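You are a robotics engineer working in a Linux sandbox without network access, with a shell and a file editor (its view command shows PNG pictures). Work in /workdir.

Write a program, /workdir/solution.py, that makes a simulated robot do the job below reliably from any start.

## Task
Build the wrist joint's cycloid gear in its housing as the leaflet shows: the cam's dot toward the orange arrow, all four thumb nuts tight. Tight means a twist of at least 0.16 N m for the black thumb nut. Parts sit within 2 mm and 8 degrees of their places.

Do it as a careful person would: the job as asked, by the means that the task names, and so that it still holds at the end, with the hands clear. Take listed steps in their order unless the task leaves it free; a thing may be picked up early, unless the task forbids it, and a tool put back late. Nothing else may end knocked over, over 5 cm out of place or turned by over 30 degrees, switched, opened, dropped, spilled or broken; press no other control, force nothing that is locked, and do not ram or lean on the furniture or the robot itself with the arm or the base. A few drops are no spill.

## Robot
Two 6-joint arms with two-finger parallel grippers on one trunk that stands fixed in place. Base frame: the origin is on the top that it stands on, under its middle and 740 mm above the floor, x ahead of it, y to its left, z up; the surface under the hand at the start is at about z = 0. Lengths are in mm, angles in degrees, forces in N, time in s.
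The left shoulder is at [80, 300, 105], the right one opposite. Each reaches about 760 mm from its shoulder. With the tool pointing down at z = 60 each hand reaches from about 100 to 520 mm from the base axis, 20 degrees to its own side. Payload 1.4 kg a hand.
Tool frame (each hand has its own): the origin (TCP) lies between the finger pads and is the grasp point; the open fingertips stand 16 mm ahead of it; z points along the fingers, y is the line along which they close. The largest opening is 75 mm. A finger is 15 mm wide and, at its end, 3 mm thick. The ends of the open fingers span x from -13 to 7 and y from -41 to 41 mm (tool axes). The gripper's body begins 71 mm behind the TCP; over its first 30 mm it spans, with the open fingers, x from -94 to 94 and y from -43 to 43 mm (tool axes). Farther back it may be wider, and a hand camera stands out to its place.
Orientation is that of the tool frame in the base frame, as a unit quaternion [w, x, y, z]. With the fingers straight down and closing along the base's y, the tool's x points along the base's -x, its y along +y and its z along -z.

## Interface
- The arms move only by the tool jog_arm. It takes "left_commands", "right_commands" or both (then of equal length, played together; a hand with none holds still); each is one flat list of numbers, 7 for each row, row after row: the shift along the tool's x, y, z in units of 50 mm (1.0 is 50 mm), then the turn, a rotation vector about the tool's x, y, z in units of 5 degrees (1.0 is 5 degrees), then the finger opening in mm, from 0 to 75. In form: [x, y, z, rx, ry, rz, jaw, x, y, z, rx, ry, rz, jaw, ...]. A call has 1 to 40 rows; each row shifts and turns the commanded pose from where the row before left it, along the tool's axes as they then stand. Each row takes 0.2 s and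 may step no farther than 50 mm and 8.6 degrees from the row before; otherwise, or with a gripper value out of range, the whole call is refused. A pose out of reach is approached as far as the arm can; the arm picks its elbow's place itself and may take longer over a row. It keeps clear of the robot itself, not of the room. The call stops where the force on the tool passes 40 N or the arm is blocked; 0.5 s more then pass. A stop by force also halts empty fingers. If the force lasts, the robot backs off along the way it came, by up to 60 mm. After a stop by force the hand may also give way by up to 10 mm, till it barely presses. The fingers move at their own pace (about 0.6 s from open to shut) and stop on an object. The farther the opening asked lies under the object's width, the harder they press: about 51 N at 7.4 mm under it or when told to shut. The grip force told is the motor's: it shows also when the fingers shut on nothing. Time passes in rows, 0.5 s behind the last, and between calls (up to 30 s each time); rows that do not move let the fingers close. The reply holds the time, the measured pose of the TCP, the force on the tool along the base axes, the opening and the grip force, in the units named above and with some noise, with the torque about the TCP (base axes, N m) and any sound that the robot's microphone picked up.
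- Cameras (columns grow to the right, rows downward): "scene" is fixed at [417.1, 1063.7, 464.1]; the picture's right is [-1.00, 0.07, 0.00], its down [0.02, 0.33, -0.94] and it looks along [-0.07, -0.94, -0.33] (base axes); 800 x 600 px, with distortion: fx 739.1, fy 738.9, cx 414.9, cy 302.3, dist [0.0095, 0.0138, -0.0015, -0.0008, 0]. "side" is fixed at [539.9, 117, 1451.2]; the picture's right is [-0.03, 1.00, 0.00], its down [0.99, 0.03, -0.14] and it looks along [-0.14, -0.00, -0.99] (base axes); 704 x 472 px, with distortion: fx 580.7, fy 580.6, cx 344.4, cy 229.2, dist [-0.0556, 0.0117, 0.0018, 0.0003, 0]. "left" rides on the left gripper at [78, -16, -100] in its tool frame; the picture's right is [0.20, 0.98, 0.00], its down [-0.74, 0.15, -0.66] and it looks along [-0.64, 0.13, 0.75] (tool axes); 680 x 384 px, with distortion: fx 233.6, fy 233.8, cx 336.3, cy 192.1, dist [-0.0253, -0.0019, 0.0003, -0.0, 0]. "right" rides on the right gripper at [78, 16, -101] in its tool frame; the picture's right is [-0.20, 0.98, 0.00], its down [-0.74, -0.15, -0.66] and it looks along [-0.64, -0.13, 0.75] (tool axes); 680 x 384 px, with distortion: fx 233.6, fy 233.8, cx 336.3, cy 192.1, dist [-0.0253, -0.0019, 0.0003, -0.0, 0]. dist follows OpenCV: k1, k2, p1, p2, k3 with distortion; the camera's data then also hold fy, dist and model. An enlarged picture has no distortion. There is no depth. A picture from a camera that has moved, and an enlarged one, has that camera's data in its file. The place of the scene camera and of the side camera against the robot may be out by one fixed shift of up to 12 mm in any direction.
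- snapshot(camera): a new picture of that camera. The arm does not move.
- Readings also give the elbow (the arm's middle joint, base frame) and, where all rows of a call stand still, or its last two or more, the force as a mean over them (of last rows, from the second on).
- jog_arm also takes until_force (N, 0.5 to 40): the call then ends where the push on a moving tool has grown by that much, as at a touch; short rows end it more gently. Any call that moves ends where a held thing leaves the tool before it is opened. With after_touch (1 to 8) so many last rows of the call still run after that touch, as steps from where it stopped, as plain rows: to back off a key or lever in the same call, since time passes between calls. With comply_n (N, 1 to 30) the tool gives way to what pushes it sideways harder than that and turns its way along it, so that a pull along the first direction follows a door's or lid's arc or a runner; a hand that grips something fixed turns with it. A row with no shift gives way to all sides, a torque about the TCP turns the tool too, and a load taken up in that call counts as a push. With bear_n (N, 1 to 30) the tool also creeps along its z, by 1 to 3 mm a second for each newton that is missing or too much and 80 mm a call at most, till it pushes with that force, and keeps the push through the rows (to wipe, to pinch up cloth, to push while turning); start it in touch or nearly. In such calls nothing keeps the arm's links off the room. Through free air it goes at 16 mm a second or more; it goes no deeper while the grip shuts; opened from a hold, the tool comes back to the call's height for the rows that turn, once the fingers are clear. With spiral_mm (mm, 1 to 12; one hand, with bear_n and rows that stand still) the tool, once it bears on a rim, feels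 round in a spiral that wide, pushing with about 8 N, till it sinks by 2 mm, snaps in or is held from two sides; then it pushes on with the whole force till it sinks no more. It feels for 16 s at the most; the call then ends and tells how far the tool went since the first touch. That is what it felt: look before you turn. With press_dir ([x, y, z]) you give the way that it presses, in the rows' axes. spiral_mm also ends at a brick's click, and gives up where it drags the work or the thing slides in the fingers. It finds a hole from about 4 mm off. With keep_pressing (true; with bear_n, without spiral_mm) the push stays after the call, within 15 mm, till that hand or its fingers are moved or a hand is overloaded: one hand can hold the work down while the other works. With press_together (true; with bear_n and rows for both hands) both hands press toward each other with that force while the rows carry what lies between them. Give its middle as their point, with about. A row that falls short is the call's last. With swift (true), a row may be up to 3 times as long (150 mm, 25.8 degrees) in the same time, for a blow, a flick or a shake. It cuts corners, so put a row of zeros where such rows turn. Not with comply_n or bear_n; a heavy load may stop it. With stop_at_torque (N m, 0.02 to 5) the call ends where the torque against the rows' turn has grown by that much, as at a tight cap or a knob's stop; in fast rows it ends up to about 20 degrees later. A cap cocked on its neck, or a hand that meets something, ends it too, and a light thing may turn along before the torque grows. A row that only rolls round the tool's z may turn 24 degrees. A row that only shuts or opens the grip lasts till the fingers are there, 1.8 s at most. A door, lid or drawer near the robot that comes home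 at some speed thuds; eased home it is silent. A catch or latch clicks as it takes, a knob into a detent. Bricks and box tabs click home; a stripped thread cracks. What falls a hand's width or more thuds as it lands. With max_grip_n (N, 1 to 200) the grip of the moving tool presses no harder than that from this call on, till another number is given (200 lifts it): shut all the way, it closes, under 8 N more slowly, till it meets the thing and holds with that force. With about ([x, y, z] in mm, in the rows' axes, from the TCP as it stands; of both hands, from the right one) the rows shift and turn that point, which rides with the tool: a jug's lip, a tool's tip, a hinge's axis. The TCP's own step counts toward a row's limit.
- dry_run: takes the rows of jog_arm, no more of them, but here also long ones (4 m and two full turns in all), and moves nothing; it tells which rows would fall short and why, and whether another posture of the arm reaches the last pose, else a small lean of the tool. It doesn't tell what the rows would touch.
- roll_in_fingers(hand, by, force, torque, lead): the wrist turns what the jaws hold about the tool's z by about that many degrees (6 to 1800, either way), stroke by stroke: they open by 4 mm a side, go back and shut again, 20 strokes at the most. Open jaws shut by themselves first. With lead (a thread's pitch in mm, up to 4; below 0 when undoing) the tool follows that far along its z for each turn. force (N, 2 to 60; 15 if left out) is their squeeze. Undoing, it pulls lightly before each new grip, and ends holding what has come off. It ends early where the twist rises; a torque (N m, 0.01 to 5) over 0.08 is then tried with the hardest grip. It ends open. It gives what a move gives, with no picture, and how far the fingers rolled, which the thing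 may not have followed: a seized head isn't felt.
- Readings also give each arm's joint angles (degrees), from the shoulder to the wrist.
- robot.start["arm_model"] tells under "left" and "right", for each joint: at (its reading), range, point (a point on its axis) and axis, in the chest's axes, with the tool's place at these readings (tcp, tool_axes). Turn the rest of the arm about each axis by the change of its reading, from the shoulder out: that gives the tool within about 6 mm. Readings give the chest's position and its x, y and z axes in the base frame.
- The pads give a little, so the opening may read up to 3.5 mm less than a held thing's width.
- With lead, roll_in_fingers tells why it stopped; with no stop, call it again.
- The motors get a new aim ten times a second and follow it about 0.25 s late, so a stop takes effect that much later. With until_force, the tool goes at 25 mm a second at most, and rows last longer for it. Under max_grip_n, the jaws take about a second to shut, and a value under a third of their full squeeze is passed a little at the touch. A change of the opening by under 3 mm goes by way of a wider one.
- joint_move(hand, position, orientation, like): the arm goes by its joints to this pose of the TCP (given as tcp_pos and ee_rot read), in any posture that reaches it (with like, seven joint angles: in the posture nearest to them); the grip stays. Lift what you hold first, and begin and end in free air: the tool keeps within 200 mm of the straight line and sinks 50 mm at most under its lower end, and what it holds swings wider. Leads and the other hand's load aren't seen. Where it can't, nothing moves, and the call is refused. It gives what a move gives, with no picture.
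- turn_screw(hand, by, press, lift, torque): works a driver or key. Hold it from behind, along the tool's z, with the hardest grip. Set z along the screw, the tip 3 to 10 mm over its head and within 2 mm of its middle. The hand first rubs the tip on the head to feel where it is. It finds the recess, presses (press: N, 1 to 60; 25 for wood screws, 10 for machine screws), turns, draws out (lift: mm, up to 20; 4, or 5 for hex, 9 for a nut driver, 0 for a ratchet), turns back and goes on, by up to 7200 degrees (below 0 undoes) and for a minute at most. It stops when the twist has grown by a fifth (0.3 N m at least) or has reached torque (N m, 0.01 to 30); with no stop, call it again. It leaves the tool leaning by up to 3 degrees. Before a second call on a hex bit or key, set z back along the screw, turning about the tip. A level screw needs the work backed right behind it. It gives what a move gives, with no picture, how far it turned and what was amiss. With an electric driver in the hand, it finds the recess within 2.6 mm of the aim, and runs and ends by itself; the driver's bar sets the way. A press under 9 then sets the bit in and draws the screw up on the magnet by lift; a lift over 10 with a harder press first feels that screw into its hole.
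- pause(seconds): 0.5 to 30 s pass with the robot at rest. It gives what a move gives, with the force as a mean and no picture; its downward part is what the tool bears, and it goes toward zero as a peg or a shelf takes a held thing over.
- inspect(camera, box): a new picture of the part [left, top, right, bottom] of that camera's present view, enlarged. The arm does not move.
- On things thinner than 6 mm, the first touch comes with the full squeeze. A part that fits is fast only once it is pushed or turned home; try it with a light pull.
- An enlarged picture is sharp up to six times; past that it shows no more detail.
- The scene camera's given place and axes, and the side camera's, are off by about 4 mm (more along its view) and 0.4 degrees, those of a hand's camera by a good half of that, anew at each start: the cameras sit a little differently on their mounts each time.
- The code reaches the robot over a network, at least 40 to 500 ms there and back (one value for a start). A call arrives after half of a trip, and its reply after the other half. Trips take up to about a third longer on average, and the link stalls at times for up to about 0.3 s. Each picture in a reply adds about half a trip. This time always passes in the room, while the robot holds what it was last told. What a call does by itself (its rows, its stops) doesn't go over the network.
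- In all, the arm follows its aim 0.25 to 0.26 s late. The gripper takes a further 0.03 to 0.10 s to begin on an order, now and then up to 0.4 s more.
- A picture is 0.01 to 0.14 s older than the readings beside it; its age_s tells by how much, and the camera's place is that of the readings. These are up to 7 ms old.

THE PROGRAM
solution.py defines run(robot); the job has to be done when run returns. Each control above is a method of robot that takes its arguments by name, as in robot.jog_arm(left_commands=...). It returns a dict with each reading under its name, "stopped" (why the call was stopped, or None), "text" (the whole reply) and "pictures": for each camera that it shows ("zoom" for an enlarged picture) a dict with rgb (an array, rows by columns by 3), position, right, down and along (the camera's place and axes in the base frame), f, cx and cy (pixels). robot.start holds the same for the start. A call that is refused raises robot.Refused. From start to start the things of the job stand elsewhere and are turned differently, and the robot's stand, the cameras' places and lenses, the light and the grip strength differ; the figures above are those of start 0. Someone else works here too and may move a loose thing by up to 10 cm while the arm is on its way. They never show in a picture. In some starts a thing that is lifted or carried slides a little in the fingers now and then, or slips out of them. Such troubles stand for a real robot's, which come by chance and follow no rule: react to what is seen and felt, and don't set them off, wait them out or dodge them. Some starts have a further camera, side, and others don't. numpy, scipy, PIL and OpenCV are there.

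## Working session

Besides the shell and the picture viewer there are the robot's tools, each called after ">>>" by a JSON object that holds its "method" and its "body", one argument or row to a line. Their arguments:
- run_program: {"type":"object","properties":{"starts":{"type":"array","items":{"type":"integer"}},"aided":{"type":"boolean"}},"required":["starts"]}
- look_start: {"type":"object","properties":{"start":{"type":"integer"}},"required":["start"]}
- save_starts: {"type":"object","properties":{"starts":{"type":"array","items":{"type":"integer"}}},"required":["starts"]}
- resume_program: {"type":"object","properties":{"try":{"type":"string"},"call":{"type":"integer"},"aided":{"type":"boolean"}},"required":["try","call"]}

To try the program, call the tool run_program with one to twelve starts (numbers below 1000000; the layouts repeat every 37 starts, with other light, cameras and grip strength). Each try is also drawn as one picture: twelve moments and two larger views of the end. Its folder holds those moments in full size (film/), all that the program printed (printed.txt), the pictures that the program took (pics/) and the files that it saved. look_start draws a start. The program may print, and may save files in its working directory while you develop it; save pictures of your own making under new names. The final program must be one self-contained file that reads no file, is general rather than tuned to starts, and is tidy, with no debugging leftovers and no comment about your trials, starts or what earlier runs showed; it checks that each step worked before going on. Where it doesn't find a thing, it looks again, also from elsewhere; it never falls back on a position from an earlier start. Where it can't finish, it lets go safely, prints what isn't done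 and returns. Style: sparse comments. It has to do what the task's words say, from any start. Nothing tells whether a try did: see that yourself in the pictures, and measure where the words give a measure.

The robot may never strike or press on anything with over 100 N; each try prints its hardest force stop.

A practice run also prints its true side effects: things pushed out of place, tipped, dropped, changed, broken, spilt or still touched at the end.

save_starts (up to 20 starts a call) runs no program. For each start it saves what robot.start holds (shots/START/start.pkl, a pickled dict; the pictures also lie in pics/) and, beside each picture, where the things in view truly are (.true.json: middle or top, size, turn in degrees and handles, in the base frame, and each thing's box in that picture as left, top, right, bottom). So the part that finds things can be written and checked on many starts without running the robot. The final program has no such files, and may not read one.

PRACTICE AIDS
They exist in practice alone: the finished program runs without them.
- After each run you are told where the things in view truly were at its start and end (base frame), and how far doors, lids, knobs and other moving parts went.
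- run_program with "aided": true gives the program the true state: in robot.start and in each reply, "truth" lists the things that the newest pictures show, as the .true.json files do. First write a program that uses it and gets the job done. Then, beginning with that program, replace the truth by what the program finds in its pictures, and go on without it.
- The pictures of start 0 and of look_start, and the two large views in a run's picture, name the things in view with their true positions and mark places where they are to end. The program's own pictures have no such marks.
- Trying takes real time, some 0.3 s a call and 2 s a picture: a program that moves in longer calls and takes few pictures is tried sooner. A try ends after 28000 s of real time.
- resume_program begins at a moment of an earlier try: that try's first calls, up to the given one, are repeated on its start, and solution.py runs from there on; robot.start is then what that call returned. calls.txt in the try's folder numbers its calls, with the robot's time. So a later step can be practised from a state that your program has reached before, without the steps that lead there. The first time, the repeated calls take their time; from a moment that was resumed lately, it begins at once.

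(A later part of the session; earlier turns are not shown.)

```bash
cd /workdir && cat mod/60_room.py mod/70_eyes.py
```

```text
# ---------------------------------------------------------------- what stands where

class Room:
    def __init__(self, arms):
        self.arms = arms
        self.housing = None
        self.leaflet = None
        self.things = []

    def loose(self, kind=None):
        held = [arm.load for arm in self.arms]
        return [t for t in self.things if t.seat is None and t not in held and kind in (None, t.kind)]

    def built(self, kind=None):
        return [t for t in self.things if t.seat is not None and kind in (None, t.kind)]

    def balls(self, arm, q, jaw, load=None):
        """The centres and radii of an arm's balls, with those of a (shape, hold) in its fingers."""
        balls = body_balls(arm.side, jaw)
        if load:
            points = apply(load[1], load[0].samples[::5, :3])
            balls = np.r_[balls, np.c_[np.full(len(points), 6), points, np.ones(len(points))]]
        links = arm.frames(q)[:, :, :3]
        centres = np.empty((len(q), len(balls), 3))
        for link in range(1, 7):
            own = balls[:, 0] == link
            centres[:, own] = balls[own, 1:4] @ links[:, link, :, :3].swapaxes(1, 2) + links[:, link, None, :, 3]
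        return centres, balls[:, 4], balls[:, 0]

    def arm_bulk(self, arm, links=range(7)):
        centres, radii, link = self.balls(arm, arm.q[None], arm.width)
        return solid([(x, y, r, z - r, z + r) for (x, y, z), r, k in zip(centres[0], radii, link)
                      if r > 9 and k in links])

    def fixtures(self):
        """The solids that stay put, each with its pose and the berth to give it."""
        found = [(shape, pose, 10) for shape, pose in POLE]
        found += [(ARM_FOOT, shift(*arm.foot + arm.error[6:9]), 4) for arm in self.arms]
        if self.housing is not None:
            found += [(WALL, self.housing, 5), (HOUSING_FOOT, self.housing, 0)]
            unseen = [self.housing @ LEAFLET_PLACE @ shift(x, -10) for x in (-70, 70)]
            found += [(LEAFLET, pose, 5) for pose in (unseen if self.leaflet is None else [self.leaflet])]
        return found

    def screens(self, arm, but=None):
        """What may hide a thing from an arm's camera, besides its own hand."""
        found = [(shape, pose) for shape, pose, _ in self.fixtures()]
        found += [(self.arm_bulk(other, range(3 if other is arm else 7)), np.eye(4)) for other in self.arms]
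        found += [(t.kind.shape, t.pose) for t in self.things if t is not but and t is not arm.load]
        if arm.load and arm.load is not but:
            found.append((arm.load.kind.shape, arm.held_pose()))
        return found + [(HOUSING, self.housing)] * (self.housing is not None and but is not HOUSING)

    def clearance(self, arm, q, jaw, load=None, but=None, enough=60.0):
        """How far the arm keeps from everything, for each row of joint angles; the other arm is at rest."""
        centres, radii, link = self.balls(arm, np.atleast_2d(q), jaw, load)
        gaps = np.minimum(centres[..., 2] - radii, enough)
        solids = [(shape, pose, berth, None) for shape, pose, berth in self.fixtures()]
        solids += [(t.kind.shape, t.pose, 0, t.kind.radius + t.kind.height)
                   for t in self.things if t is not but and t is not arm.load]
        if self.housing is not None:
            solids.append((HOUSING, self.housing, 0, 105))
        for shape, pose, berth, bound in solids:
            if bound:
                near = norm(centres - pose[:3, 3], axis=-1) - radii - bound < gaps.min(1, keepdims=True)
            else:
                near = np.broadcast_to(radii > 3 if shape is WALL else link > 1, gaps.shape)
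            rows, columns = np.nonzero(near)
            if len(rows):
                away = distance_to(shape, apply(inv(pose), centres[near])) - radii[columns] - berth
                gaps[near] = np.minimum(gaps[near], away)
        big = radii > 7
        other = self.arms[arm is self.arms[0]]
        there, sizes, _ = self.balls(other, other.rest[None], 75)
        for mine, theirs, size, berth in ((big, there[:, sizes > 7], sizes[sizes > 7], 20),
                                          (big & (link == 6), centres[:, link < 3], radii[link < 3], 0)):
            apart = norm(centres[:, mine, None] - theirs[:, None], axis=-1) - radii[mine, None] - size - berth
            gaps[:, mine] = np.minimum(gaps[:, mine], apart.min(-1))
        return gaps.min(1)

    def route(self, arm, goal, berth, rng):
        """Corners of a short way in joint space that keeps a berth, less only near its ends."""
        load = (arm.load.kind.shape, arm.hold) if arm.load else None
        jaw = max(arm.jaw, arm.width)
        ends = np.array([arm.aimed(), goal])
        end_gaps = self.clearance(arm, ends, jaw, load)
        end_tools = arm.tool(ends)
        weights = np.array([1, 1, 0.8, 0.7, 0.6, 0.5])

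        def free(q):
            away = norm(arm.tool(q)[:, None, :3, 3] - end_tools[:, :3, 3], axis=-1)
            needed = np.minimum(berth, (end_gaps - 1 - 0.15 * end_gaps.clip(0) + 0.08 * away).min(1))
            return self.clearance(arm, q, jaw, load, enough=berth + 1) >= needed

        def passable(a, b):
            return free(np.linspace(a, b, 3 + int(norm((b - a) * weights) / DEG / 1.2))).all()

        if passable(*ends):
            return ends[1:]
        raised = np.vstack([arm.joints(shift(z=rise) @ end_tools @ spin(1, -lean * DEG))
                            for rise, lean in ((30, 0), (60, 0), (60, 12), (110, 15), (170, 30))])
        nodes = np.r_[ends, raised[~np.isnan(raised[:, 0])]]
        checked = {}
        for spread in (0.1, 0.25, 0.5):
            blend = rng.random((40, 1))
            extra = ends[0] + blend * (ends[1] - ends[0])
            extra[:, 1:4] += rng.random((40, 1)) * (READY[1:4] - extra[:, 1:4])
            extra = np.clip(extra + rng.normal(0, spread, extra.shape), LOWEST, HIGHEST)
            extra = extra[(extra[:, 2] > 25 * DEG) & (extra[:, 1:4].sum(1) < 3.6)]
            nodes = np.r_[nodes, extra[free(extra)]]
            lengths = norm((nodes[:, None] - nodes) * weights, axis=-1) + 0.05
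            for _ in range(60):
                for edge, good in checked.items():
                    if not good:
                        lengths[edge] = lengths[edge[::-1]] = np.inf
                before = dijkstra(lengths, indices=1, return_predecessors=True)[1]
                if before[0] < 0:
                    break
                way = [0]
                while way[-1] != 1:
                    way.append(before[way[-1]])
                for edge in zip(way, way[1:]):
                    if edge not in checked:
                        checked[edge] = passable(*nodes[list(edge)])
                    if not checked[edge]:
                        break
                else:
                    return nodes[way[1:]]
        raise Trouble(f"no free way for the {arm.name} arm")


# ---------------------------------------------------------------- getting about and looking

def cage(pose, radius, height):
    """Points round an upright cylinder."""
    return apply(pose, np.c_[np.tile(ring_of(8, radius), (2, 1)), np.repeat([0, height], 8)])


def tilted(pose, angle):
    return [pose @ spin(0, a * angle) @ spin(1, b * angle) for a in (0, -1, 1) for b in (0, -1, 1)]


def best_fit(picture, shape, guesses, spread, reach, others=(), expected=None):
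    fits = [refine([picture], shape, pose, spread, reach, others, expected) for _, pose in guesses]
    return max(fits, key=lambda fit: fit.quality * fit.count / (fit.count + 15), default=Fit(np.eye(4)))


def climb(picture, shape, guesses, span, others):
    """Improves guesses by trying ever smaller turns of them and steps along the line of sight."""
    for step in (1.0, 1.0, 0.6, 0.35):
        better = []
        for _, pose in guesses:
            toward = unit(pose[:3, 3] - picture.place[:3, 3])
            poses = [pose] + [shift(*toward * way * 9 * step) @ pose for way in (-1, 1)]
            poses += [pose @ spin(axis, way * 3 * DEG * step) for axis in range(3) for way in (-1, 1)]
            better.append(scan(picture, shape, poses, span * step, others, size=110 / step ** 0.6)[:1])
        guesses = sum(better, [])
    return guesses


class Scout:
    """Moves the arms through free air, calibrates them and keeps the map of the room."""

    def __init__(self, robot):
        self.arms = [Arm(robot, name) for name in ("left", "right")]
        self.room = Room(self.arms)
        self.rng = np.random.default_rng(0)
        self.cells = np.c_[np.mgrid[-200:850:25, -850:851:25].reshape(2, -1).T, np.zeros(42 * 69)]
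        self.looks = np.zeros(len(self.cells))
        self.bare = np.zeros(len(self.cells), bool)
        self.dismissed = []

    def go(self, arm, q, berth=22.0):
        for other in self.arms:
            if other is not arm and abs(other.q - other.rest).max() > 3 * DEG:
                other.move(self.room.route(other, other.rest, 25.0, self.rng))
        arm.move(self.room.route(arm, q, berth, self.rng))

    def viewpoints(self, arm, count, berth, lowest=100.0):
        """Random postures in free air with the camera looking down."""
        low, high = np.array([[-125, -45, 40, 35, -30, -110], [125, 60, 135, 84, 30, 110]]) * DEG
        q = self.rng.uniform(low, high, (count, 6))
        tools, cameras = arm.tool(q), arm.camera(q)
        fine = (tools[:, 2, 3] > lowest) & (tools[:, 2, 3] < 300) & (cameras[:, 2, 2] < -0.4) & (tools[:, 0, 3] > -30)
        return q[fine], lambda some: self.room.clearance(arm, some, 75, enough=berth + 1) >= berth

    def in_view(self, arm, q, points, jaw=75):
        """For each posture, which points the camera has in its picture and clear of the hand."""
        back = inv(arm.tool(q))
        local = points @ back[:, :3, :3].swapaxes(1, 2) + back[:, None, :3, 3]
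        seen = apply(inv(arm.mount()), local)
        shown = arm.lens.inside(arm.lens.pixels(seen), 12) & (seen[..., 2] > 50)
        shown[shown] = ~hand_shape(jaw).hides(local[shown], arm.mount()[:3, 3])
        return shown

    # ---- the housing

    def fit_housing(self, arm, guess, span):
        """Finds the housing in an enlarged picture, up to span from the guess."""
        picture = arm.zoom(cage(guess @ shift(z=-12), 85 + 0.6 * span, 62))
        toward = unit(guess[:3, 3] - picture.place[:3, 3])
        others = POLE + [(t.kind.shape, t.pose) for t in self.room.built()]
        poses = [guess]
        if span > 20:
            poses = [shift(*toward * far) @ pose @ spin(2, yaw * DEG)
                     for far in (0, -14, 14, -28, 28) for pose in tilted(guess, 5 * DEG) for yaw in (0, -5, 5)]
        guesses = climb(picture, HOUSING, scan(picture, HOUSING, poses, span, others)[:4], 8, others)
        fit = best_fit(picture, HOUSING, guesses, [0.1, 0.1, 0.1, 30, 30, 30], 3, others)
        log("housing", arm.name, fit.quality, fit.count, step_of(inv(guess) @ fit.pose) / [DEG, DEG, DEG, 1, 1, 1], show("housing", picture, (HOUSING, fit.pose, others)))  #dev
        return fit if fit.quality > 0.55 and fit.count > 200 else None

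    def find_housing(self):
        for inward, lean in ((20, 0), (40, 0), (5, 0), (30, 15), (55, 10)):
            for arm in self.arms:
                self.go(arm, READY + np.array([-inward * arm.side, 0, 0, -lean, 0, 0]) * DEG)
                for _, guess in housing_guesses(arm.snapshot())[:2]:
                    fit = self.fit_housing(arm, guess, 35)
                    if fit and norm(apply(fit.pose, [51.5, 0, 0]) - apply(guess, [51.5, 0, 0])) < 75:
                        self.room.housing = upright(*fit.pose[:2, 3], PLATE_HEIGHT, yaw_of(fit.pose))
                        self.take_in(arm, fit)
                        return arm
        raise Trouble("the housing was not found")

    def take_in(self, arm, fit):
        """Learns from a sighting, then moves the room's frame so that the arms' feet are where they belong."""
        arm.learn(fit, self.room.housing)
        known = [a for a in self.arms if a.sightings]
        for _ in range(3):
            rows, gaps = [], []
            for a in known:
                x, y, _ = a.foot + a.error[6:9]
                rows += [np.array(row) / a.DOUBT[k] for row, k in (([1, 0, -y], 6), ([0, 1, x], 7), ([0, 0, 1], 0))]
                gaps += list((a.error / a.DOUBT)[[6, 7, 0]])
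            x, y, yaw = -np.linalg.lstsq(np.array(rows), np.array(gaps), rcond=None)[0]
            self.room.housing = upright(x, y, 0, yaw) @ self.room.housing
            for a in known:
                a.error[6:9] = apply(upright(x, y, 0, yaw), a.foot + a.error[6:9]) - a.foot
                a.error[0] += yaw
                a.calibrate(self.room.housing)

    def find_fingertips(self, arm):
        tool = arm.tool()
        picture = arm.zoom(apply(tool, [(x, y, z) for x, z in ((16, 20), (-30, -12)) for y in (-52, 52)]))
        picture.hand = None
        guesses = scan(picture, FINGERTIPS, [tool @ shift(z=z) for z in (0, -3, 3)], 8, size=300)
        fit = best_fit(picture, FINGERTIPS, guesses, [0.006, 0.006, 0.006, 2.5, 2.5, 2.5], 1.2, expected=tool)
        log("tips", arm.name, fit.quality, (inv(tool) @ fit.pose)[:3, 3], show("tips", picture, (FINGERTIPS, fit.pose)))  #dev
        if fit.quality > 0.75:
            arm.fingertips = (inv(picture.place) @ fit.pose)[:3, 3]

    def telling_view(self, arm):
        """The posture from which a look at the housing tells most about the arm's errors."""
        housing = self.room.housing
        q, clear = self.viewpoints(arm, 12000, 35.0 if len(arm.sightings) > 2 else 50.0, 125.0)
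        eyes = arm.camera(q)[:, :3, 3] - housing[:3, 3]
        q = q[(norm(eyes, axis=1) < 430) & (unit(eyes)[:, 2] > 0.45)]
        q = q[self.in_view(arm, q, cage(housing, 72, 25)).mean(1) > 0.85][:250]
        q = q[clear(q)] if len(q) else q
        if len(q) == 0:
            raise Trouble(f"the {arm.name} camera has no view of the housing")
        seen = inv(arm.camera(q)) @ housing
        J = []
        for step in np.diag(arm.DOUBT):
            gaps = inv(housing) @ arm.camera(q, arm.error + 0.01 * step) @ seen
            J.append(np.c_[Rotation.from_matrix(gaps[:, :3, :3]).as_rotvec() / (0.2 * DEG), gaps[:, :3, 3] / 0.7] * 100)
        J = np.stack(J, -1)
        gain = np.linalg.slogdet(arm.certainty + J.swapaxes(1, 2) @ J)[1] * bool(arm.sightings)
        return q[(gain - 0.5 * norm(q - arm.q, axis=1) + self.rng.normal(0, 0.1, len(q))).argmax()]

    def calibrate(self, arm):
        """Gives the wide pictures taken on the way, each with the joint angles it was taken at."""
        views = []
        for _ in range(14):
            if len(arm.sightings) >= 6:
                log("calib", arm.name, arm.error[:6] / DEG, arm.error[6:9], arm.error[9:12] / DEG, arm.error[12:], "chi", arm.chi)  #dev
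                return views
            try:
                self.go(arm, self.telling_view(arm), 35.0)
            except Trouble:
                continue
            if arm.fingertips is None:
                self.find_fingertips(arm)
            span = (60, 35, 25, 16)[len(arm.sightings)] if len(arm.sightings) < 4 else 10
            fit = self.fit_housing(arm, self.room.housing, span)
            if fit:
                self.take_in(arm, fit)
                views.append((arm, arm.q, arm.snapshot()))
        raise Trouble(f"the {arm.name} arm could not be calibrated")

    def find_leaflet(self, views):
        pictures = []
        for arm, q, picture in views:
            picture.place = arm.camera(q)
            pictures.append(picture)
        others = [(HOUSING_BULK, self.room.housing), *POLE]
        usual = self.room.housing @ LEAFLET_PLACE

        def match(pose):
            total = 0.0
            for picture in pictures:
                _, uv, normals = outline(picture, LEAFLET, pose, others)
                bins = np.rint(np.arctan2(normals[:, 1], normals[:, 0]) / np.pi * 12).astype(int) % 12
                u, v = np.rint(uv / 2 - 0.25).astype(int).T
                total += sum(picture.edge_maps(0.5)[b][y, x] - 0.15 for b, x, y in zip(bins, u, v))
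            return total

        pose = usual
        for steps in ([shift(0, y) for y in range(-36, 37, 4)], [shift(x) for x in range(-100, 101, 4)]) * 2:
            pose = max((pose @ step for step in steps), key=match)
        fit = refine(pictures, LEAFLET, pose, [0.01, 0.01, 0.02, 10, 10, 5], 5, others)
        log("leaflet", fit.quality, fit.count, step_of(inv(usual) @ fit.pose) / [DEG, DEG, DEG, 1, 1, 1], show("leaf", pictures[-1], (LEAFLET, fit.pose, others)))  #dev
        if fit.quality > 0.4:
            self.room.leaflet = fit.pose

    def set_up(self):
        for arm in self.arms:
            arm.move([READY + [-10 * DEG * arm.side, 0, 0, 0, 0, 0], arm.rest])
        first = self.find_housing()
        self.find_leaflet(self.calibrate(first) + self.calibrate(self.arms[first is self.arms[0]]))

    # ---- loose parts

    def identify(self, arm, kinds, spot, span, but=None):
        """Looks closely at a spot of the table; gives the kind and fit of the part that stands there."""
        radius, height = max(kind.radius for kind in kinds), max(kind.height for kind in kinds)
        picture = arm.zoom(cage(shift(*spot[:2]), radius + span + 3, height))
        others = self.room.screens(arm, but)
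        best = (None, Fit(np.eye(4)))
        for kind in kinds:
            yaws = np.arange(0, 360 / kind.folds, min(12, 130 / kind.radius)) if kind.folds else [0]
            poses = [upright(*spot[:2], 0, yaw * DEG) for yaw in yaws]
            guesses = scan(picture, kind.shape, poses, span, others, size=50 + kind.radius * 1.5, keep=2)
            guesses = [(score, grounded(picture, pose, kind)) for score, pose in guesses[:4]]
            fit = best_fit(picture, kind.shape, guesses, [0.006, 0.006, 0.2, 8, 8, 2], 1 + kind.radius / 25, others)
            log("  ident", kind.name, fit.quality, fit.count, fit.pose[:3, 3], yaw_of(fit.pose) / DEG, show(kind.name, picture, (kind.shape, fit.pose, others)))  #dev
            whole = len(kind.shape.edges(apply(inv(fit.pose), picture.place[:3, 3]))[0])
            if fit.quality > max(0.68, best[1].quality) and fit.count > 0.45 * whole:
                best = (kind, fit)
        return best

    def notice(self, arm):
        """Takes a wide picture and brings the map up to date with it."""
        picture, room = arm.snapshot(), self.room
        tone = table_tone(picture)
        masks = colours(picture, tone)
        big = [(shape, pose) for shape, pose in room.screens(arm, HOUSING) if not any(shape is k.shape for k in KINDS)]
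        big.append((HOUSING_BULK, room.housing))
        grid = pixel_grid(picture, 4)
        spots = picture.on_level(grid.reshape(-1, 2), 6)
        eye = picture.place[:3, 3]
        free = (norm(spots - eye, axis=1) < min(620, 3.2 * eye[2])) & (spots[:, 0] > -220)
        free[free] = unhidden(picture, spots[free], big + [(arm.load.kind.shape, arm.held_pose())] if arm.load else big)
        free = cv2.erode(free.reshape(grid.shape[:2]).astype("u1"), np.ones((3, 3), "u1"))
        free = cv2.resize(free, (picture.width, picture.height), interpolation=cv2.INTER_NEAREST) > 0

        def share(mask, points):
            uv = np.rint(picture.project(points)).astype(int)
            shown = picture.inside(uv, 0) & (apply(inv(picture.place), points)[..., 2] > 20)
            return shown & mask[uv[..., 1].clip(0, picture.height - 1), uv[..., 0].clip(0, picture.width - 1)]

        around = self.cells[:, None] + np.c_[ring_of(4, 9), [0, 16, 0, 16]]
        self.looks += share(free, around).all(1)
        self.bare |= share(free & masks["table"], around).all(1)
        for thing in room.loose():
            kind = thing.kind
            points = np.vstack([cage(thing.pose, kind.radius * part, kind.height * 0.9) for part in (0.3, 0.6, 0.85)])
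            if share(free & masks["table"], points).mean() > 0.85:
                log("gone", kind.name, thing.pose[:3, 3])  #dev
                room.things.remove(thing)
        for colour in ("gold", "orange", "blue", "red", "black", "white"):
            kinds = [kind for kind in KINDS if kind.colour == colour]
            for centre, area, rim in patches(masks[colour] & free):
                kind = kinds[0]
                spot = picture.on_level([centre], min(kind.height / 2, 9))[0]
                ray = apply(inv(picture.place), spot)
                size = area * ray[2] ** 3 / norm(ray) / picture.f ** 2 / (np.pi * kind.radius ** 2)
                known = any(norm(t.pose[:2, 3] - spot[:2]) < (t.kind.radius * 0.9 + 7) for t in room.loose())
                tried = sum(c == colour and norm(s - spot) < 20 for c, s in self.dismissed)
                if known or tried > 1 or not 0.07 < size < 3.5 or (masks["table"] & rim).sum() < 0.4 * (free & rim).sum():
                    continue
                kind, fit = self.identify(arm, kinds, spot, 8 + kind.radius * 0.6)
                log("blob", colour, spot, size, kind and kind.name)  #dev
                if kind:
                    self.enter(kind, fit.pose)
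                else:
                    self.dismissed.append((colour, spot))

    def enter(self, kind, pose):
        """Puts a part on the map, in the stead of any that was thought to be there."""
        room = self.room
        for thing in room.loose():
            if norm(thing.pose[:2, 3] - pose[:2, 3]) < max(kind.radius, thing.kind.radius) * 0.65 + 4:
                room.things.remove(thing)
        room.things.append(Thing(kind, upright(*pose[:2, 3], 0, yaw_of(pose))))

    def missing(self):
        return [kind for kind in KINDS if sum(t.kind is kind for t in self.room.things) < len(kind.seats)]

    def survey(self, done, views=24):
        """Looks over the table from new places till done() holds."""
        room = self.room
        local = apply(inv(room.housing), self.cells)
        reach = np.min([norm(self.cells - arm.foot, axis=1) for arm in self.arms], 0)
        worth = np.exp(-((local[:, 0] / 520) ** 4 + (local[:, 1] / 330) ** 4)) * (reach < 780)
        for shape, pose, _ in room.fixtures() + [(HOUSING_BULK, room.housing, 0)]:
            worth[distance_to(shape, apply(inv(pose), self.cells + UP)) < 0] = 0
        cells = self.cells[worth > 0.01] + 6 * UP
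        for _ in range(views):
            if done():
                return
            wanted = (worth * 0.15 ** self.looks)[worth > 0.01]
            options = []
            for arm in self.arms:
                q, clear = self.viewpoints(arm, 900, 30.0)
                eyes = arm.camera(q)[:, :3, 3]
                shown = self.in_view(arm, q, cells) & (norm(cells - eyes[:, None], axis=-1) < 2.6 * eyes[:, 2:].clip(0, 210))
                order = np.argsort(-(shown @ wanted))[:40]
                for k in order[clear(q[order])][:14]:
                    open_ = shown[k].copy()
                    for shape, pose in [(HOUSING_BULK, room.housing)] + [f[:2] for f in room.fixtures()]:
                        open_ &= ~shape.hides(apply(inv(pose), cells), apply(inv(pose), eyes[k]))
                    options.append((wanted[open_].sum() / (4 + norm(q[k] - arm.q)), arm, q[k]))
            _, arm, q = max(options, key=lambda option: option[0])
            try:
                self.go(arm, q)
            except Trouble:
                continue
            self.notice(arm)
            log("survey", arm.name, q / DEG, [k.name for k in self.missing()])  #dev


def grounded(picture, pose, kind):
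    """Slides a pose along the line of sight till it stands on the table."""
    ray = apply(pose, UP * kind.height / 2) - picture.place[:3, 3]
    return shift(*-ray * pose[2, 3] / ray[2]) @ pose
```

```bash
cd /workdir && cat mod/75_plan.py mod/80_hands.py dev/x_main.py dev/dv.py
```

```text
# ---------------------------------------------------------------- choosing grasps

PITCHES = np.array([-24, -12, 0, 10, 18, 26, 34, 42, 50]) * DEG
HOVER = 42.0
SPARE_OPENING = 10.0


def grasp(tip, pitch, turn, offset=0.0):
    """The tool's pose in a part's frame, with the lowest corner of the fingertips at the height tip."""
    height = tip + 5 * np.cos(pitch) + 6.5 * abs(np.sin(pitch))
    return spin(2, turn) @ shift(offset, 0, height) @ spin(1, np.pi - pitch) @ shift(-0.5, 0, -11)


def grasps(kind):
    """Rows of grasps that go evenly round a part, and how ill each row suits for setting it in."""
    count = {DISC: 7, FLANGE: 35}.get(kind, 36)
    # The disc is taken by two of its pins, as its rim has to go between the rollers.
    sides = ((0, DISC_PINS[1, 0]), (np.pi, -DISC_PINS[1, 0])) if kind is DISC else ((0, 0),)
    rows = [(rank, tip, pitch, *side) for rank, tip in enumerate(kind.tips) for pitch in PITCHES for side in sides]
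    best = 22 * DEG if kind is COVER else 10 * DEG
    return (np.array([grasp(tip, pitch, first + np.arange(count) * 2 * np.pi / count, offset)
                      for _, tip, pitch, first, offset in rows]),
            np.array([0.8 * rank + ((pitch - best) / (18 * DEG)) ** 2 for rank, _, pitch, _, _ in rows]))


def backed_off(tools, distance):
    """Tool poses drawn back, halfway between upward and along the fingers."""
    return shift(*np.moveaxis(unit(UP - tools[..., :3, 2]) * distance, -1, 0)) @ tools


def alike(costs, kind):
    """For each grasp, the least cost among those that the part's symmetry makes the same."""
    count = costs.shape[-1]
    folds = kind.folds or count
    return np.tile(costs.reshape(*costs.shape[:-1], folds, count // folds).min(-2), folds)


@dataclass
class Plan:
    cost: float
    arm: Arm = None
    thing: Thing = None
    grasp: np.ndarray = None
    stopover: np.ndarray = None


class Planner(Scout):
    def effort(self, arm, path, jaw, thing, watch):
        """What it costs to lead the tool along path (stages by poses), with the point watch in sight."""
        q = arm.joints(path.reshape(len(path), -1, 4, 4), 2.5 * DEG)
        cost = np.full(q.shape[1], np.inf)
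        rows = np.nonzero(~np.isnan(q).any((0, 2)))[0]
        if len(rows):
            rows = rows[self.room.clearance(arm, q[0, rows], jaw, but=thing, enough=2) > 0.8]
        if len(rows):
            q = q[:, rows]
            gap = np.min([self.room.clearance(arm, stage, jaw, but=thing, enough=9) for stage in q[1:]], 0)
            spare = np.minimum(q - LOWEST, HIGHEST - q).min((0, 2))
            eyes = arm.camera(q[-1])[:, :3, 3]
            blind = HOUSING_BULK.hides(apply(inv(self.room.housing), eyes), apply(inv(self.room.housing), watch))
            cost[rows] = (np.where(gap > 1.5, (6 / gap.clip(1.5) - 1).clip(0) * 1.5, np.inf) + 3 * blind
                          + (q[0, :, 4] / (35 * DEG)) ** 2 + 0.4 * (q[0, :, 5] / (90 * DEG)) ** 2
                          + (1 - spare / (8 * DEG)).clip(0))
        return cost.reshape(path.shape[1:-2])

    def table_effort(self, arm, thing, tools, pose):
        path = np.array([backed_off(tools, distance) for distance in (0, 5, 20, HOVER)])
        return self.effort(arm, path, thing.kind.width + SPARE_OPENING, thing, pose[:3, 3] + 6 * UP)

    def hover_height(self, kind, seat):
        """How far over its seat a part is clear of all that stands on the housing."""
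        return (STUD_TOP if kind in (CAM, ROLLER, DISC, FLANGE, NUT) else BEARING.mouth) + 9 - kind.seats[seat][2, 3]

    def seat_effort(self, arm, thing, tools, seat):
        rise = self.hover_height(thing.kind, seat)
        path = np.array([shift(z=z) @ tools for z in (0, 4, rise / 3, rise * 2 / 3, rise)])
        return self.effort(arm, path, thing.kind.width + 5, thing, self.room.housing[:3, 3] + 200 * UP)

    def free_spots(self, thing, count):
        """Places of the table, seen to be bare, where a part may be put down within easy reach."""
        room, radius = self.room, thing.kind.radius
        gaps = np.full(len(self.cells), 45.0)
        solids = [f[:2] for f in room.fixtures()] + [(HOUSING_BULK, room.housing)]
        for shape, pose in solids + [(t.kind.shape, t.pose) for t in room.loose() if t is not thing]:
            gaps = np.minimum(gaps, distance_to(shape, apply(inv(pose), self.cells + 3 * UP)) - radius)
        reach = np.array([norm(self.cells - arm.foot, axis=1) for arm in self.arms])
        near = min(self.arms, key=lambda arm: norm(arm.foot - thing.pose[:3, 3]))
        home = np.argmin([norm(arm.foot - room.housing[:3, 3]) for arm in self.arms])
        score = gaps / 12 - ((reach[home] - 330) / 150) ** 2 - ((reach[self.arms.index(near)] - 400) / 220) ** 2
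        score -= norm(self.cells - thing.pose[:3, 3], axis=1) / 250
        score[~self.bare | (gaps < 14) | (self.cells[:, 0] < 60)] = -np.inf
        spots = []
        while len(spots) < count and np.isfinite(score.max()):
            spots.append(self.cells[score.argmax()])
            score[norm(self.cells - spots[-1], axis=1) < 70] = -np.inf
        return spots

    def plan(self, thing, seat):
        """The best way to bring a part to its seat: at once, or by way of another place on the table."""
        kind = thing.kind
        options, unsuited = grasps(kind)
        target = self.room.housing @ kind.seats[seat]
        take = np.array([self.table_effort(arm, thing, thing.pose @ options, thing.pose) for arm in self.arms])
        take[:, :, :] += 0.1 * unsuited[:, None]
        fit = np.array([self.seat_effort(arm, thing, target @ options, seat) for arm in self.arms])
        fit = alike(fit, kind) + unsuited[:, None]
        fit += np.array([(norm(arm.foot - target[:3, 3]) / 450) ** 3 for arm in self.arms])[:, None, None]

        def best_of(costs, extra=0.0, stopover=None):
            arm, row, column = np.unravel_index(costs.argmin(), costs.shape)
            return Plan(costs.min() + extra, self.arms[arm], thing, options[row, column], stopover)

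        best = best_of(take + fit)
        if best.cost > fit.min() + take.min() + 3:
            for spot in self.free_spots(thing, 5):
                pose = shift(*spot)
                there = np.array([self.table_effort(arm, thing, pose @ options, pose) for arm in self.arms])
                for turn in range(options.shape[1]):
                    turned = np.roll(there, -turn, -1)
                    other = best_of(take + 0.5 * turned, 2.5 + (turned + fit).min(),
                                    pose @ spin(2, turn * 2 * np.pi / options.shape[1]))
                    best = min(best, other, key=lambda plan: plan.cost)
        return best


# ---------------------------------------------------------------- handling parts

def levelled(pose):
    return upright(*pose[:3, 3], yaw_of(pose))


def turned_like(pose, model, kind):
    """Of the poses that a part's symmetry makes the same, the one turned most like the model."""
    turn = yaw_of(inv(pose) @ model)
    return pose @ spin(2, turn - wrap(turn, 2 * np.pi / kind.folds) if kind.folds else turn)


class Handler(Planner):
    def pick(self, plan):
        """Takes up a part; False if things do not stand as the plan took them to."""
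        arm, thing, kind, room = plan.arm, plan.thing, plan.thing.kind, self.room
        arm.jaw = kind.width + SPARE_OPENING
        self.go(arm, arm.joints(backed_off(thing.pose @ plan.grasp, HOVER)))
        self.notice(arm)
        if thing not in room.things:
            return False
        found, fit = self.identify(arm, [kind], thing.pose[:3, 3], 12, thing)
        if not found:
            room.things.remove(thing)
            return False
        pose = turned_like(levelled(fit.pose), thing.pose, kind)
        moved = norm(pose[:2, 3] - thing.pose[:2, 3]) + abs(yaw_of(inv(pose) @ thing.pose)) * 50
        log("pick", kind.name, arm.name, "q", arm.q / DEG, "seen", (pose - thing.pose)[:3, 3], "lag", (arm.aimed() - arm.q) / DEG)  #dev
        thing.pose = shift(z=-pose[2, 3]) @ pose
        goal = shift(z=np.clip(pose[2, 3], -3, 3) - pose[2, 3]) @ pose @ plan.grasp
        if moved > 12 or np.isnan(arm.joints(goal)).any() \
                or room.clearance(arm, arm.joints(thing.pose @ plan.grasp), arm.jaw, but=thing) < 0:
            return False
        arm.steer(backed_off(goal, 14))
        arm.steer(backed_off(goal, 3))
        arm.settle(goal)
        log("  at", (inv(goal) @ arm.tool())[:3, 3], "lag", (arm.aimed() - arm.q) / DEG)  #dev
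        arm.grip(kind.width - 8)
        log("  width", arm.width, (inv(goal) @ arm.tool())[:3, 3])  #dev
        if not -4.5 < arm.width - kind.width < 2:
            arm.grip(kind.width + SPARE_OPENING)
            arm.steer(backed_off(goal, HOVER))
            return False
        arm.load, arm.hold = thing, inv(arm.tool()) @ pose
        arm.hold = arm.first_hold = shift(y=-apply(arm.hold, UP * plan.grasp[2, 3])[1]) @ arm.hold
        arm.steer(backed_off(goal, 22))
        self.study_hold(arm)
        return True

    def study_hold(self, arm):
        """Measures how the part sits in the fingers."""
        kind, expected = arm.load.kind, arm.held_pose()
        if not -4.5 < arm.width - kind.width < 3:
            raise Trouble(f"the {kind.name} has left the fingers")
        picture = arm.zoom(cage(expected, kind.radius + 5, kind.height))
        closing = np.outer(arm.hold[1, :3], arm.hold[1, :3])
        pivot = apply(inv(arm.hold), [0, 0, 11])
        lever = np.block([[np.eye(3), np.zeros((3, 3))], [np.cross(pivot, np.eye(3)).T, np.eye(3)]])

        def doubt(size):
            turns = (0.3 * DEG) ** 2 * np.eye(3) + (size * DEG) ** 2 * (closing + np.diag([0, 0, 1.5]))
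            shifts = size ** 2 * (np.eye(3) - closing) + 0.4 ** 2 * closing
            return lever @ np.block([[turns, np.zeros((3, 3))], [np.zeros((3, 3)), shifts]]) @ lever.T

        others = self.room.screens(arm, arm.load)
        guesses = scan(picture, kind.shape, [expected], 2.5, others, size=160) + [(0, expected)]
        fit = best_fit(picture, kind.shape, guesses, doubt(1.0), 1.0, others, arm.tool() @ arm.first_hold)
        if fit.count < 35:
            return
        if fit.quality < 0.75:
            about = arm.tool() @ shift(z=11)
            poses = [about @ spin(1, tilt * DEG) @ inv(about) @ expected @ spin(2, yaw * DEG)
                     for tilt in range(-30, 31, 5) for yaw in ((0, -6, 6) if kind.folds else (0,))]
            guesses = scan(picture, kind.shape, poses, 9, others, size=120)[:6]
            other = best_fit(picture, kind.shape, guesses, doubt(5), 2.0, others)
            if other.quality > max(0.7, fit.quality + 0.08):
                fit, arm.first_hold = other, inv(arm.tool()) @ other.pose
        log("  hold", kind.name, fit.quality, fit.count, (inv(arm.tool()) @ fit.pose - arm.first_hold)[:3, 3], step_of(inv(arm.tool() @ arm.first_hold) @ fit.pose)[:3] / DEG, show("hold", picture, (kind.shape, fit.pose, others)))  #dev
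        if fit.quality > 0.6:
            arm.hold = inv(arm.tool()) @ fit.pose

    def best_turn(self, arm, pose, effort):
        """The cost and pose at which the held part is best set down, of those its symmetry allows."""
        folds = arm.load.kind.folds or 36
        poses = pose @ spin(2, np.arange(folds) * 2 * np.pi / folds)
        costs = effort(poses @ inv(arm.hold))
        return costs.min(), poses[costs.argmin()]

    def let_go(self, arm, pose, opening):
        thing = arm.load
        arm.grip(thing.kind.width + opening)
        thing.pose, arm.load = pose, None

    def put_down(self, arm, wanted=None):
        """Stands the held part on the table, as wanted or else where there is room."""
        thing = arm.load
        self.notice(arm)
        spots = self.free_spots(thing, 6)
        options = [shift(*spot) @ spin(2, yaw) for spot in spots for yaw in np.arange(0, 360, 15) * DEG]
        options = np.array(options + ([] if wanted is None else [wanted]))
        costs = np.array([self.table_effort(arm, thing, pose @ inv(arm.hold), pose) for pose in options[-1:]])
        if wanted is None or not np.isfinite(costs[0]):
            costs = self.table_effort(arm, thing, options @ inv(arm.hold), options[0])
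            if not np.isfinite(costs.min()):
                raise Trouble(f"there is no place for the {thing.kind.name}")
            wanted = options[(costs + 0.02 * np.arange(len(costs))).argmin()]
        self.go(arm, arm.joints(backed_off(wanted @ inv(arm.hold), HOVER)))
        self.study_hold(arm)
        goal = wanted @ inv(arm.hold)
        arm.steer(backed_off(goal, 8))
        arm.steer(shift(z=-2.5) @ goal, 4)
        log("  put", arm.held_pose()[:3, 3] - wanted[:3, 3])  #dev
        self.let_go(arm, wanted, SPARE_OPENING)
        arm.steer(backed_off(goal, HOVER))

    # ---- setting parts in

    def look_at_housing(self, arm, guess):
        """Where the housing shows from here; that takes up what the calibration leaves."""
        others = [(t.kind.shape, t.pose) for t in self.room.built()]
        if arm.load:
            others.append((arm.load.kind.shape, arm.held_pose()))
        picture = arm.zoom(cage(guess @ shift(z=-12), 80, 62))
        guesses = scan(picture, HOUSING, [guess], 5, others, size=200) + [(0, guess)]
        fit = best_fit(picture, HOUSING, guesses, [0.008, 0.008, 0.008, 2, 2, 2], 1.5, others, guess)
        log("  look", fit.quality, fit.count, step_of(inv(guess) @ fit.pose) / [DEG, DEG, DEG, 1, 1, 1], show("look", picture, (HOUSING, fit.pose, others)))  #dev
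        return fit.pose if fit.quality > 0.5 and fit.count > 60 else guess

    def press_home(self, arm, seated, gate):
        """Lowers the held part with a light push, wriggling it where it sticks; tells how far it stays up."""
        goal, lag = seated @ inv(arm.hold), arm.aimed() - arm.q

        def lead(*offsets):
            path = arm.joints(np.array([seated @ offset @ inv(arm.hold) for offset in offsets])) + lag
            if np.isnan(path).any():
                raise Trouble(f"the {arm.name} arm cannot reach the seat")
            arm.move(path, 6)
            log("    push", offsets[-1][2, 3], len(offsets), step_of(inv(seated) @ arm.held_pose()) / [DEG, DEG, DEG, 1, 1, 1], arm.force)  #dev
            return (inv(seated) @ arm.held_pose())[2, 3]

        level = gate
        while True:
            depth = max(level - 12, -4.5)
            before, level = level, lead(shift(z=(level + depth) / 2), shift(z=depth))
            if before - level < 2 or (level < 1.8 and depth < -4):
                return level

    def set_in(self, arm, seat):
        """Brings the held part over its seat, lines it up by eye and pushes it home; gives its pose."""
        thing, kind, room = arm.load, arm.load.kind, self.room
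        cost, target = self.best_turn(arm, room.housing @ kind.seats[seat],
                                      lambda tools: self.seat_effort(arm, thing, tools, seat))
        if not np.isfinite(cost):
            return None
        place, rise = inv(room.housing) @ target, self.hover_height(kind, seat)
        gate = kind.mouth + 2.5 - place[2, 3]
        self.go(arm, arm.joints(shift(z=rise) @ target @ inv(arm.hold)))
        log("set", kind.name, seat, arm.name, "q", arm.q / DEG, "cost", cost)  #dev
        housing, level = room.housing, rise
        for attempt in range(6):
            for look in range(5):
                self.study_hold(arm)
                housing = self.look_at_housing(arm, housing)
                miss = step_of(inv(housing @ place) @ arm.held_pose())
                log("  miss", miss / [DEG, DEG, DEG, 1, 1, 1], "lag", (arm.aimed() - arm.q) / DEG)  #dev
                if miss[5] < gate + 3 and norm(miss[3:5]) + abs(miss[2]) * kind.radius * bool(kind.folds) < 0.6 + 0.2 * look:
                    break
                level = gate + (6 if miss[5] > gate + 16 else 0)
                goal = housing @ place @ shift(z=level) @ inv(arm.hold)
                if miss[5] > level + 6:
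                    arm.steer(shift(z=3) @ goal)
                arm.settle(goal, 0.5, arm.hold[:3, 3])
            if self.press_home(arm, housing @ place, gate) < 2.5:
                self.study_hold(arm); housing2 = self.look_at_housing(arm, housing); log("SEATED", kind.name, attempt, step_of(inv(housing2 @ place) @ arm.held_pose()) / [DEG, DEG, DEG, 1, 1, 1]); rec(what="seated", n=_N[0], seat=seat, pose=housing2 @ place, tool=arm.tool(), first=arm.first_hold)  #dev
                return housing @ place
            arm.steer(housing @ place @ shift(z=gate + 5) @ inv(arm.hold))
        raise Trouble(f"the {kind.name} does not go in")

    def release(self, arm, seat, seated):
        thing, kind = arm.load, arm.load.kind
        tool = seated @ inv(arm.hold)
        self.let_go(arm, turned_like(self.room.housing @ kind.seats[seat], seated, kind), 6)
        thing.seat = seat
        arm.steer(shift(z=self.hover_height(kind, seat) / 2) @ tool)
        arm.steer(shift(z=self.hover_height(kind, seat)) @ tool)

    def sits_right(self, arm, thing):
        kind = thing.kind
        housing = self.look_at_housing(arm, self.room.housing)
        seen = housing @ inv(self.room.housing)
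        others = [(HOUSING, housing)] + [(t.kind.shape, seen @ t.pose) for t in self.room.built() if t is not thing]
        expected = seen @ thing.pose
        picture = arm.zoom(cage(expected, kind.radius + 4, kind.height + 8))
        guesses = [(0, expected @ shift(z=z)) for z in (0, 2, 4, 7)]
        fit = best_fit(picture, kind.shape, guesses, [0.02, 0.02, 0.1, 0.6, 0.6, 5], 1.2, others, expected)
        miss = step_of(inv(expected) @ fit.pose)
        log("SITS", kind.name, fit.quality, fit.count, miss / [DEG, DEG, DEG, 1, 1, 1], show("sits", picture, (kind.shape, fit.pose, others)))  #dev
        return fit.quality > 0.5 and norm(miss[3:]) < 1.5


def _layout(robot):
    for i in range(37):
        s=_p.load(open(f'/workdir/shots/{i}/start.pkl','rb'))
        if norm(np.subtract(s['pictures']['scene']['position'],robot.start['pictures']['scene']['position']))<1: return i
def _save(s,name):
    r=s.arms[0].robot
    for a in s.arms: a.robot=None; a.reply=None
    _p.dump((s.__dict__|{'arms':None,'room':None}, [dict(a.__dict__,lens=None,load=None) for a in s.arms], dict(housing=s.room.housing,leaflet=s.room.leaflet), [(t.kind.name,t.pose,t.seat) for t in s.room.things]),open(name+'.state','wb')); log('STATE',name)
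    for a in s.arms: a.robot=r
def nut_test(s):
    room=s.room
    s.survey(lambda: room.loose(NUT))
    th=min(room.loose(NUT),key=lambda t:norm(t.pose[:2,3]-room.housing[:2,3]))
    seat=int(np.argmin([min(norm((room.housing@x)[:2,3]-a.foot[:2]) for a in s.arms) for x in NUT.seats]))
    for k in range(4):
        p=s.plan(th,seat); assert s.pick(p)
        if p.stopover is None: break
        s.put_down(p.arm,p.stopover)
    arm=p.arm
    old=s.press_home; box={}
    def ph(a,seated,gate): box['l']=old(a,seated,gate); box['s']=seated; return 0
    s.press_home=ph; s.set_in(arm,seat); seated=box['s']; level=box['l']
    def at(yaw,z): return arm.joints(seated@spin(2,yaw*DEG)@shift(z=z)@inv(arm.hold),1*DEG)
    ys=np.arange(-200,201,8); Q=at(ys,level); ok=~np.isnan(Q[:,0]); ok[ok]=room.clearance(arm,Q[ok],34,but=th)>3
    lo=hi=25
    while lo>0 and ok[lo-1]: lo-=1
    while hi<50 and ok[hi+1]: hi+=1
    log('RANGE',ys[lo],ys[hi],level)
    start=0
    for k in range(30):
        arm.play(at(np.arange(start,ys[lo]-1,-8),level-3.5))
        m=step_of(inv(seated)@arm.held_pose()); log('STROKE',k,start-ys[lo],'lev',m[3:],'lag',(arm.aimed()-arm.q)/DEG,arm.force,arm.torque,arm.width)
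        level=m[5]; tz=arm.torque[2]
        arm.jaw=32; arm.play([at(ys[lo],level)]*2)
        arm.play(at(np.arange(ys[lo],ys[hi]+1,8),level)); start=ys[hi]
        ld=arm.load; arm.load=None; H=s.look_at_housing(arm,room.housing); ex=H@NUT.seats[seat]@shift(z=level)
        pic=arm.zoom(cage(ex,16,20)); f=best_fit(pic,NUT.shape,[(0,ex@shift(z=z)) for z in (0,-2,2)],[.03,.03,.1,.5,.5,5],1.2,[],ex); arm.load=ld
        z=step_of(inv(H@NUT.seats[seat])@f.pose); log('NUT',f.quality,z/[DEG,DEG,DEG,1,1,1],show('nut',pic,(NUT.shape,f.pose)))
        if abs(tz)>.35 and k>1: break
        level=z[5]; arm.settle(seated@spin(2,start*DEG)@shift(z=level)@inv(arm.hold),1.); arm.grip(15)
def run(robot):
    s=Handler(robot); room=s.room; L=_layout(robot)
    try:
        s.set_up(); s.survey(lambda: not s.missing(), 14); _save(s,'survey')
        if L in (3,4): return nut_test(s)
        for kind in KINDS[:-1]:
            for seat in range(len(kind.seats)):
                for attempt in range(6):
                    if not room.loose(kind): s.survey(lambda: room.loose(kind),8)
                    if not room.loose(kind): raise Trouble('lost '+kind.name)
                    th=min(room.loose(kind),key=lambda t:norm(t.pose[:2,3]-room.housing[:2,3])); p=s.plan(th,seat)
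                    log('PLAN',kind.name,seat,p.cost,p.stopover is not None)
                    if not np.isfinite(p.cost): raise Trouble('no plan')
                    if not s.pick(p): continue
                    seated=None if p.stopover is not None else s.set_in(p.arm,seat)
                    if seated is None: s.put_down(p.arm,p.stopover); continue
                    s.release(p.arm,seat,seated); s.sits_right(p.arm,th); break
            _save(s,kind.name)
    except Trouble as t: print('TROUBLE',t); log('TROUBLE',t)
import glob,json,pickle,sys,os,time
import numpy as np, cv2
def load(upto=99):
    src=''.join(open(f).read() for f in sorted(glob.glob('/workdir/mod/*.py')) if int(os.path.basename(f)[:2])<=upto)
    open('/tmp/sol_%d.py'%upto,'w').write(src); sys.path.insert(0,'/tmp')
    return __import__('sol_%d'%upto)
np.set_printoptions(precision=2,suppress=True,linewidth=200)
def pdata(base):
    p=json.load(open(base+'.json')); p['rgb']=cv2.imread(base+'.png')[:,:,::-1].copy(); return p
def draw(S,pic,items,sc=1,gain=1.0,crop=None):
    im=cv2.resize(pic.rgb[:,:,::-1],None,fx=sc,fy=sc,interpolation=cv2.INTER_CUBIC)
    if gain!=1: im=(255*(im/255.)**(1/gain)).astype('u1')
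    allu=[]
    for it,col in zip(items,[(0,0,255),(0,255,0),(255,0,255),(0,255,255)]*20):
        _,uv,_=S.outline(pic,*it); allu.append(uv)
        for u in uv: cv2.circle(im,tuple(int(x) for x in ((u+.5)*sc-.5)*16),16,col,-1,cv2.LINE_AA,4)
    if crop and len(allu[0]):
        u=allu[0]*sc; c=(u.min(0)+u.max(0))/2; w=np.ptp(u,axis=0).max()*.62
        M=np.array([[crop/2/w,0,crop/2-c[0]*crop/2/w],[0,crop/2/w,crop/2-c[1]*crop/2/w]]); im=cv2.warpAffine(im,M,(crop,crop),flags=cv2.INTER_CUBIC)
    return im
def sheet(ims,cols,out='/workdir/v/a.png'):
    H=max(i.shape[0] for i in ims);W=max(i.shape[1] for i in ims)
    ims=[cv2.copyMakeBorder(i,0,H-i.shape[0],0,W-i.shape[1],0) for i in ims]
    while len(ims)%cols: ims.append(ims[0]*0)
    cv2.imwrite(out,np.vstack([np.hstack(ims[i:i+cols]) for i in range(0,len(ims),cols)]))
def label(im,s): cv2.putText(im,s,(3,14),0,.5,(0,255,255),1); return im
def truth(i):
    T=[]
    for f in sorted(glob.glob(f'/workdir/shots/{i%37}/pics/*.true.json')):
        for t in json.load(open(f))['things']:
            if not any(u['name']==t['name'] and u['centre']==t['centre'] for u in T): T.append(t)
    return T
def recs(run):
    out=[]
    with open(f'/workdir/runs/{run}/rec.pkl','rb') as f:
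        while True:
            try: out.append(pickle.load(f))
            except EOFError: return out
_IDX={}
def recpic(S,run,r):
    import zlib
    if run not in _IDX:
        c=f'/tmp/idx_{run}.pkl'
        if not os.path.exists(c): pickle.dump({zlib.crc32(cv2.imread(f)[::8,::8,::-1].tobytes()):f[:-4] for f in glob.glob(f'/workdir/runs/{run}/pics/*.png')},open(c,'wb'))
        _IDX[run]=pickle.load(open(c,'rb'))
    p=S.Picture(pdata(_IDX[run][r['key']])); p.place=r['place']
    if r['mount'] is not None: p.hand=(S.hand_shape(r['jaw']),r['mount'])
    return p
```

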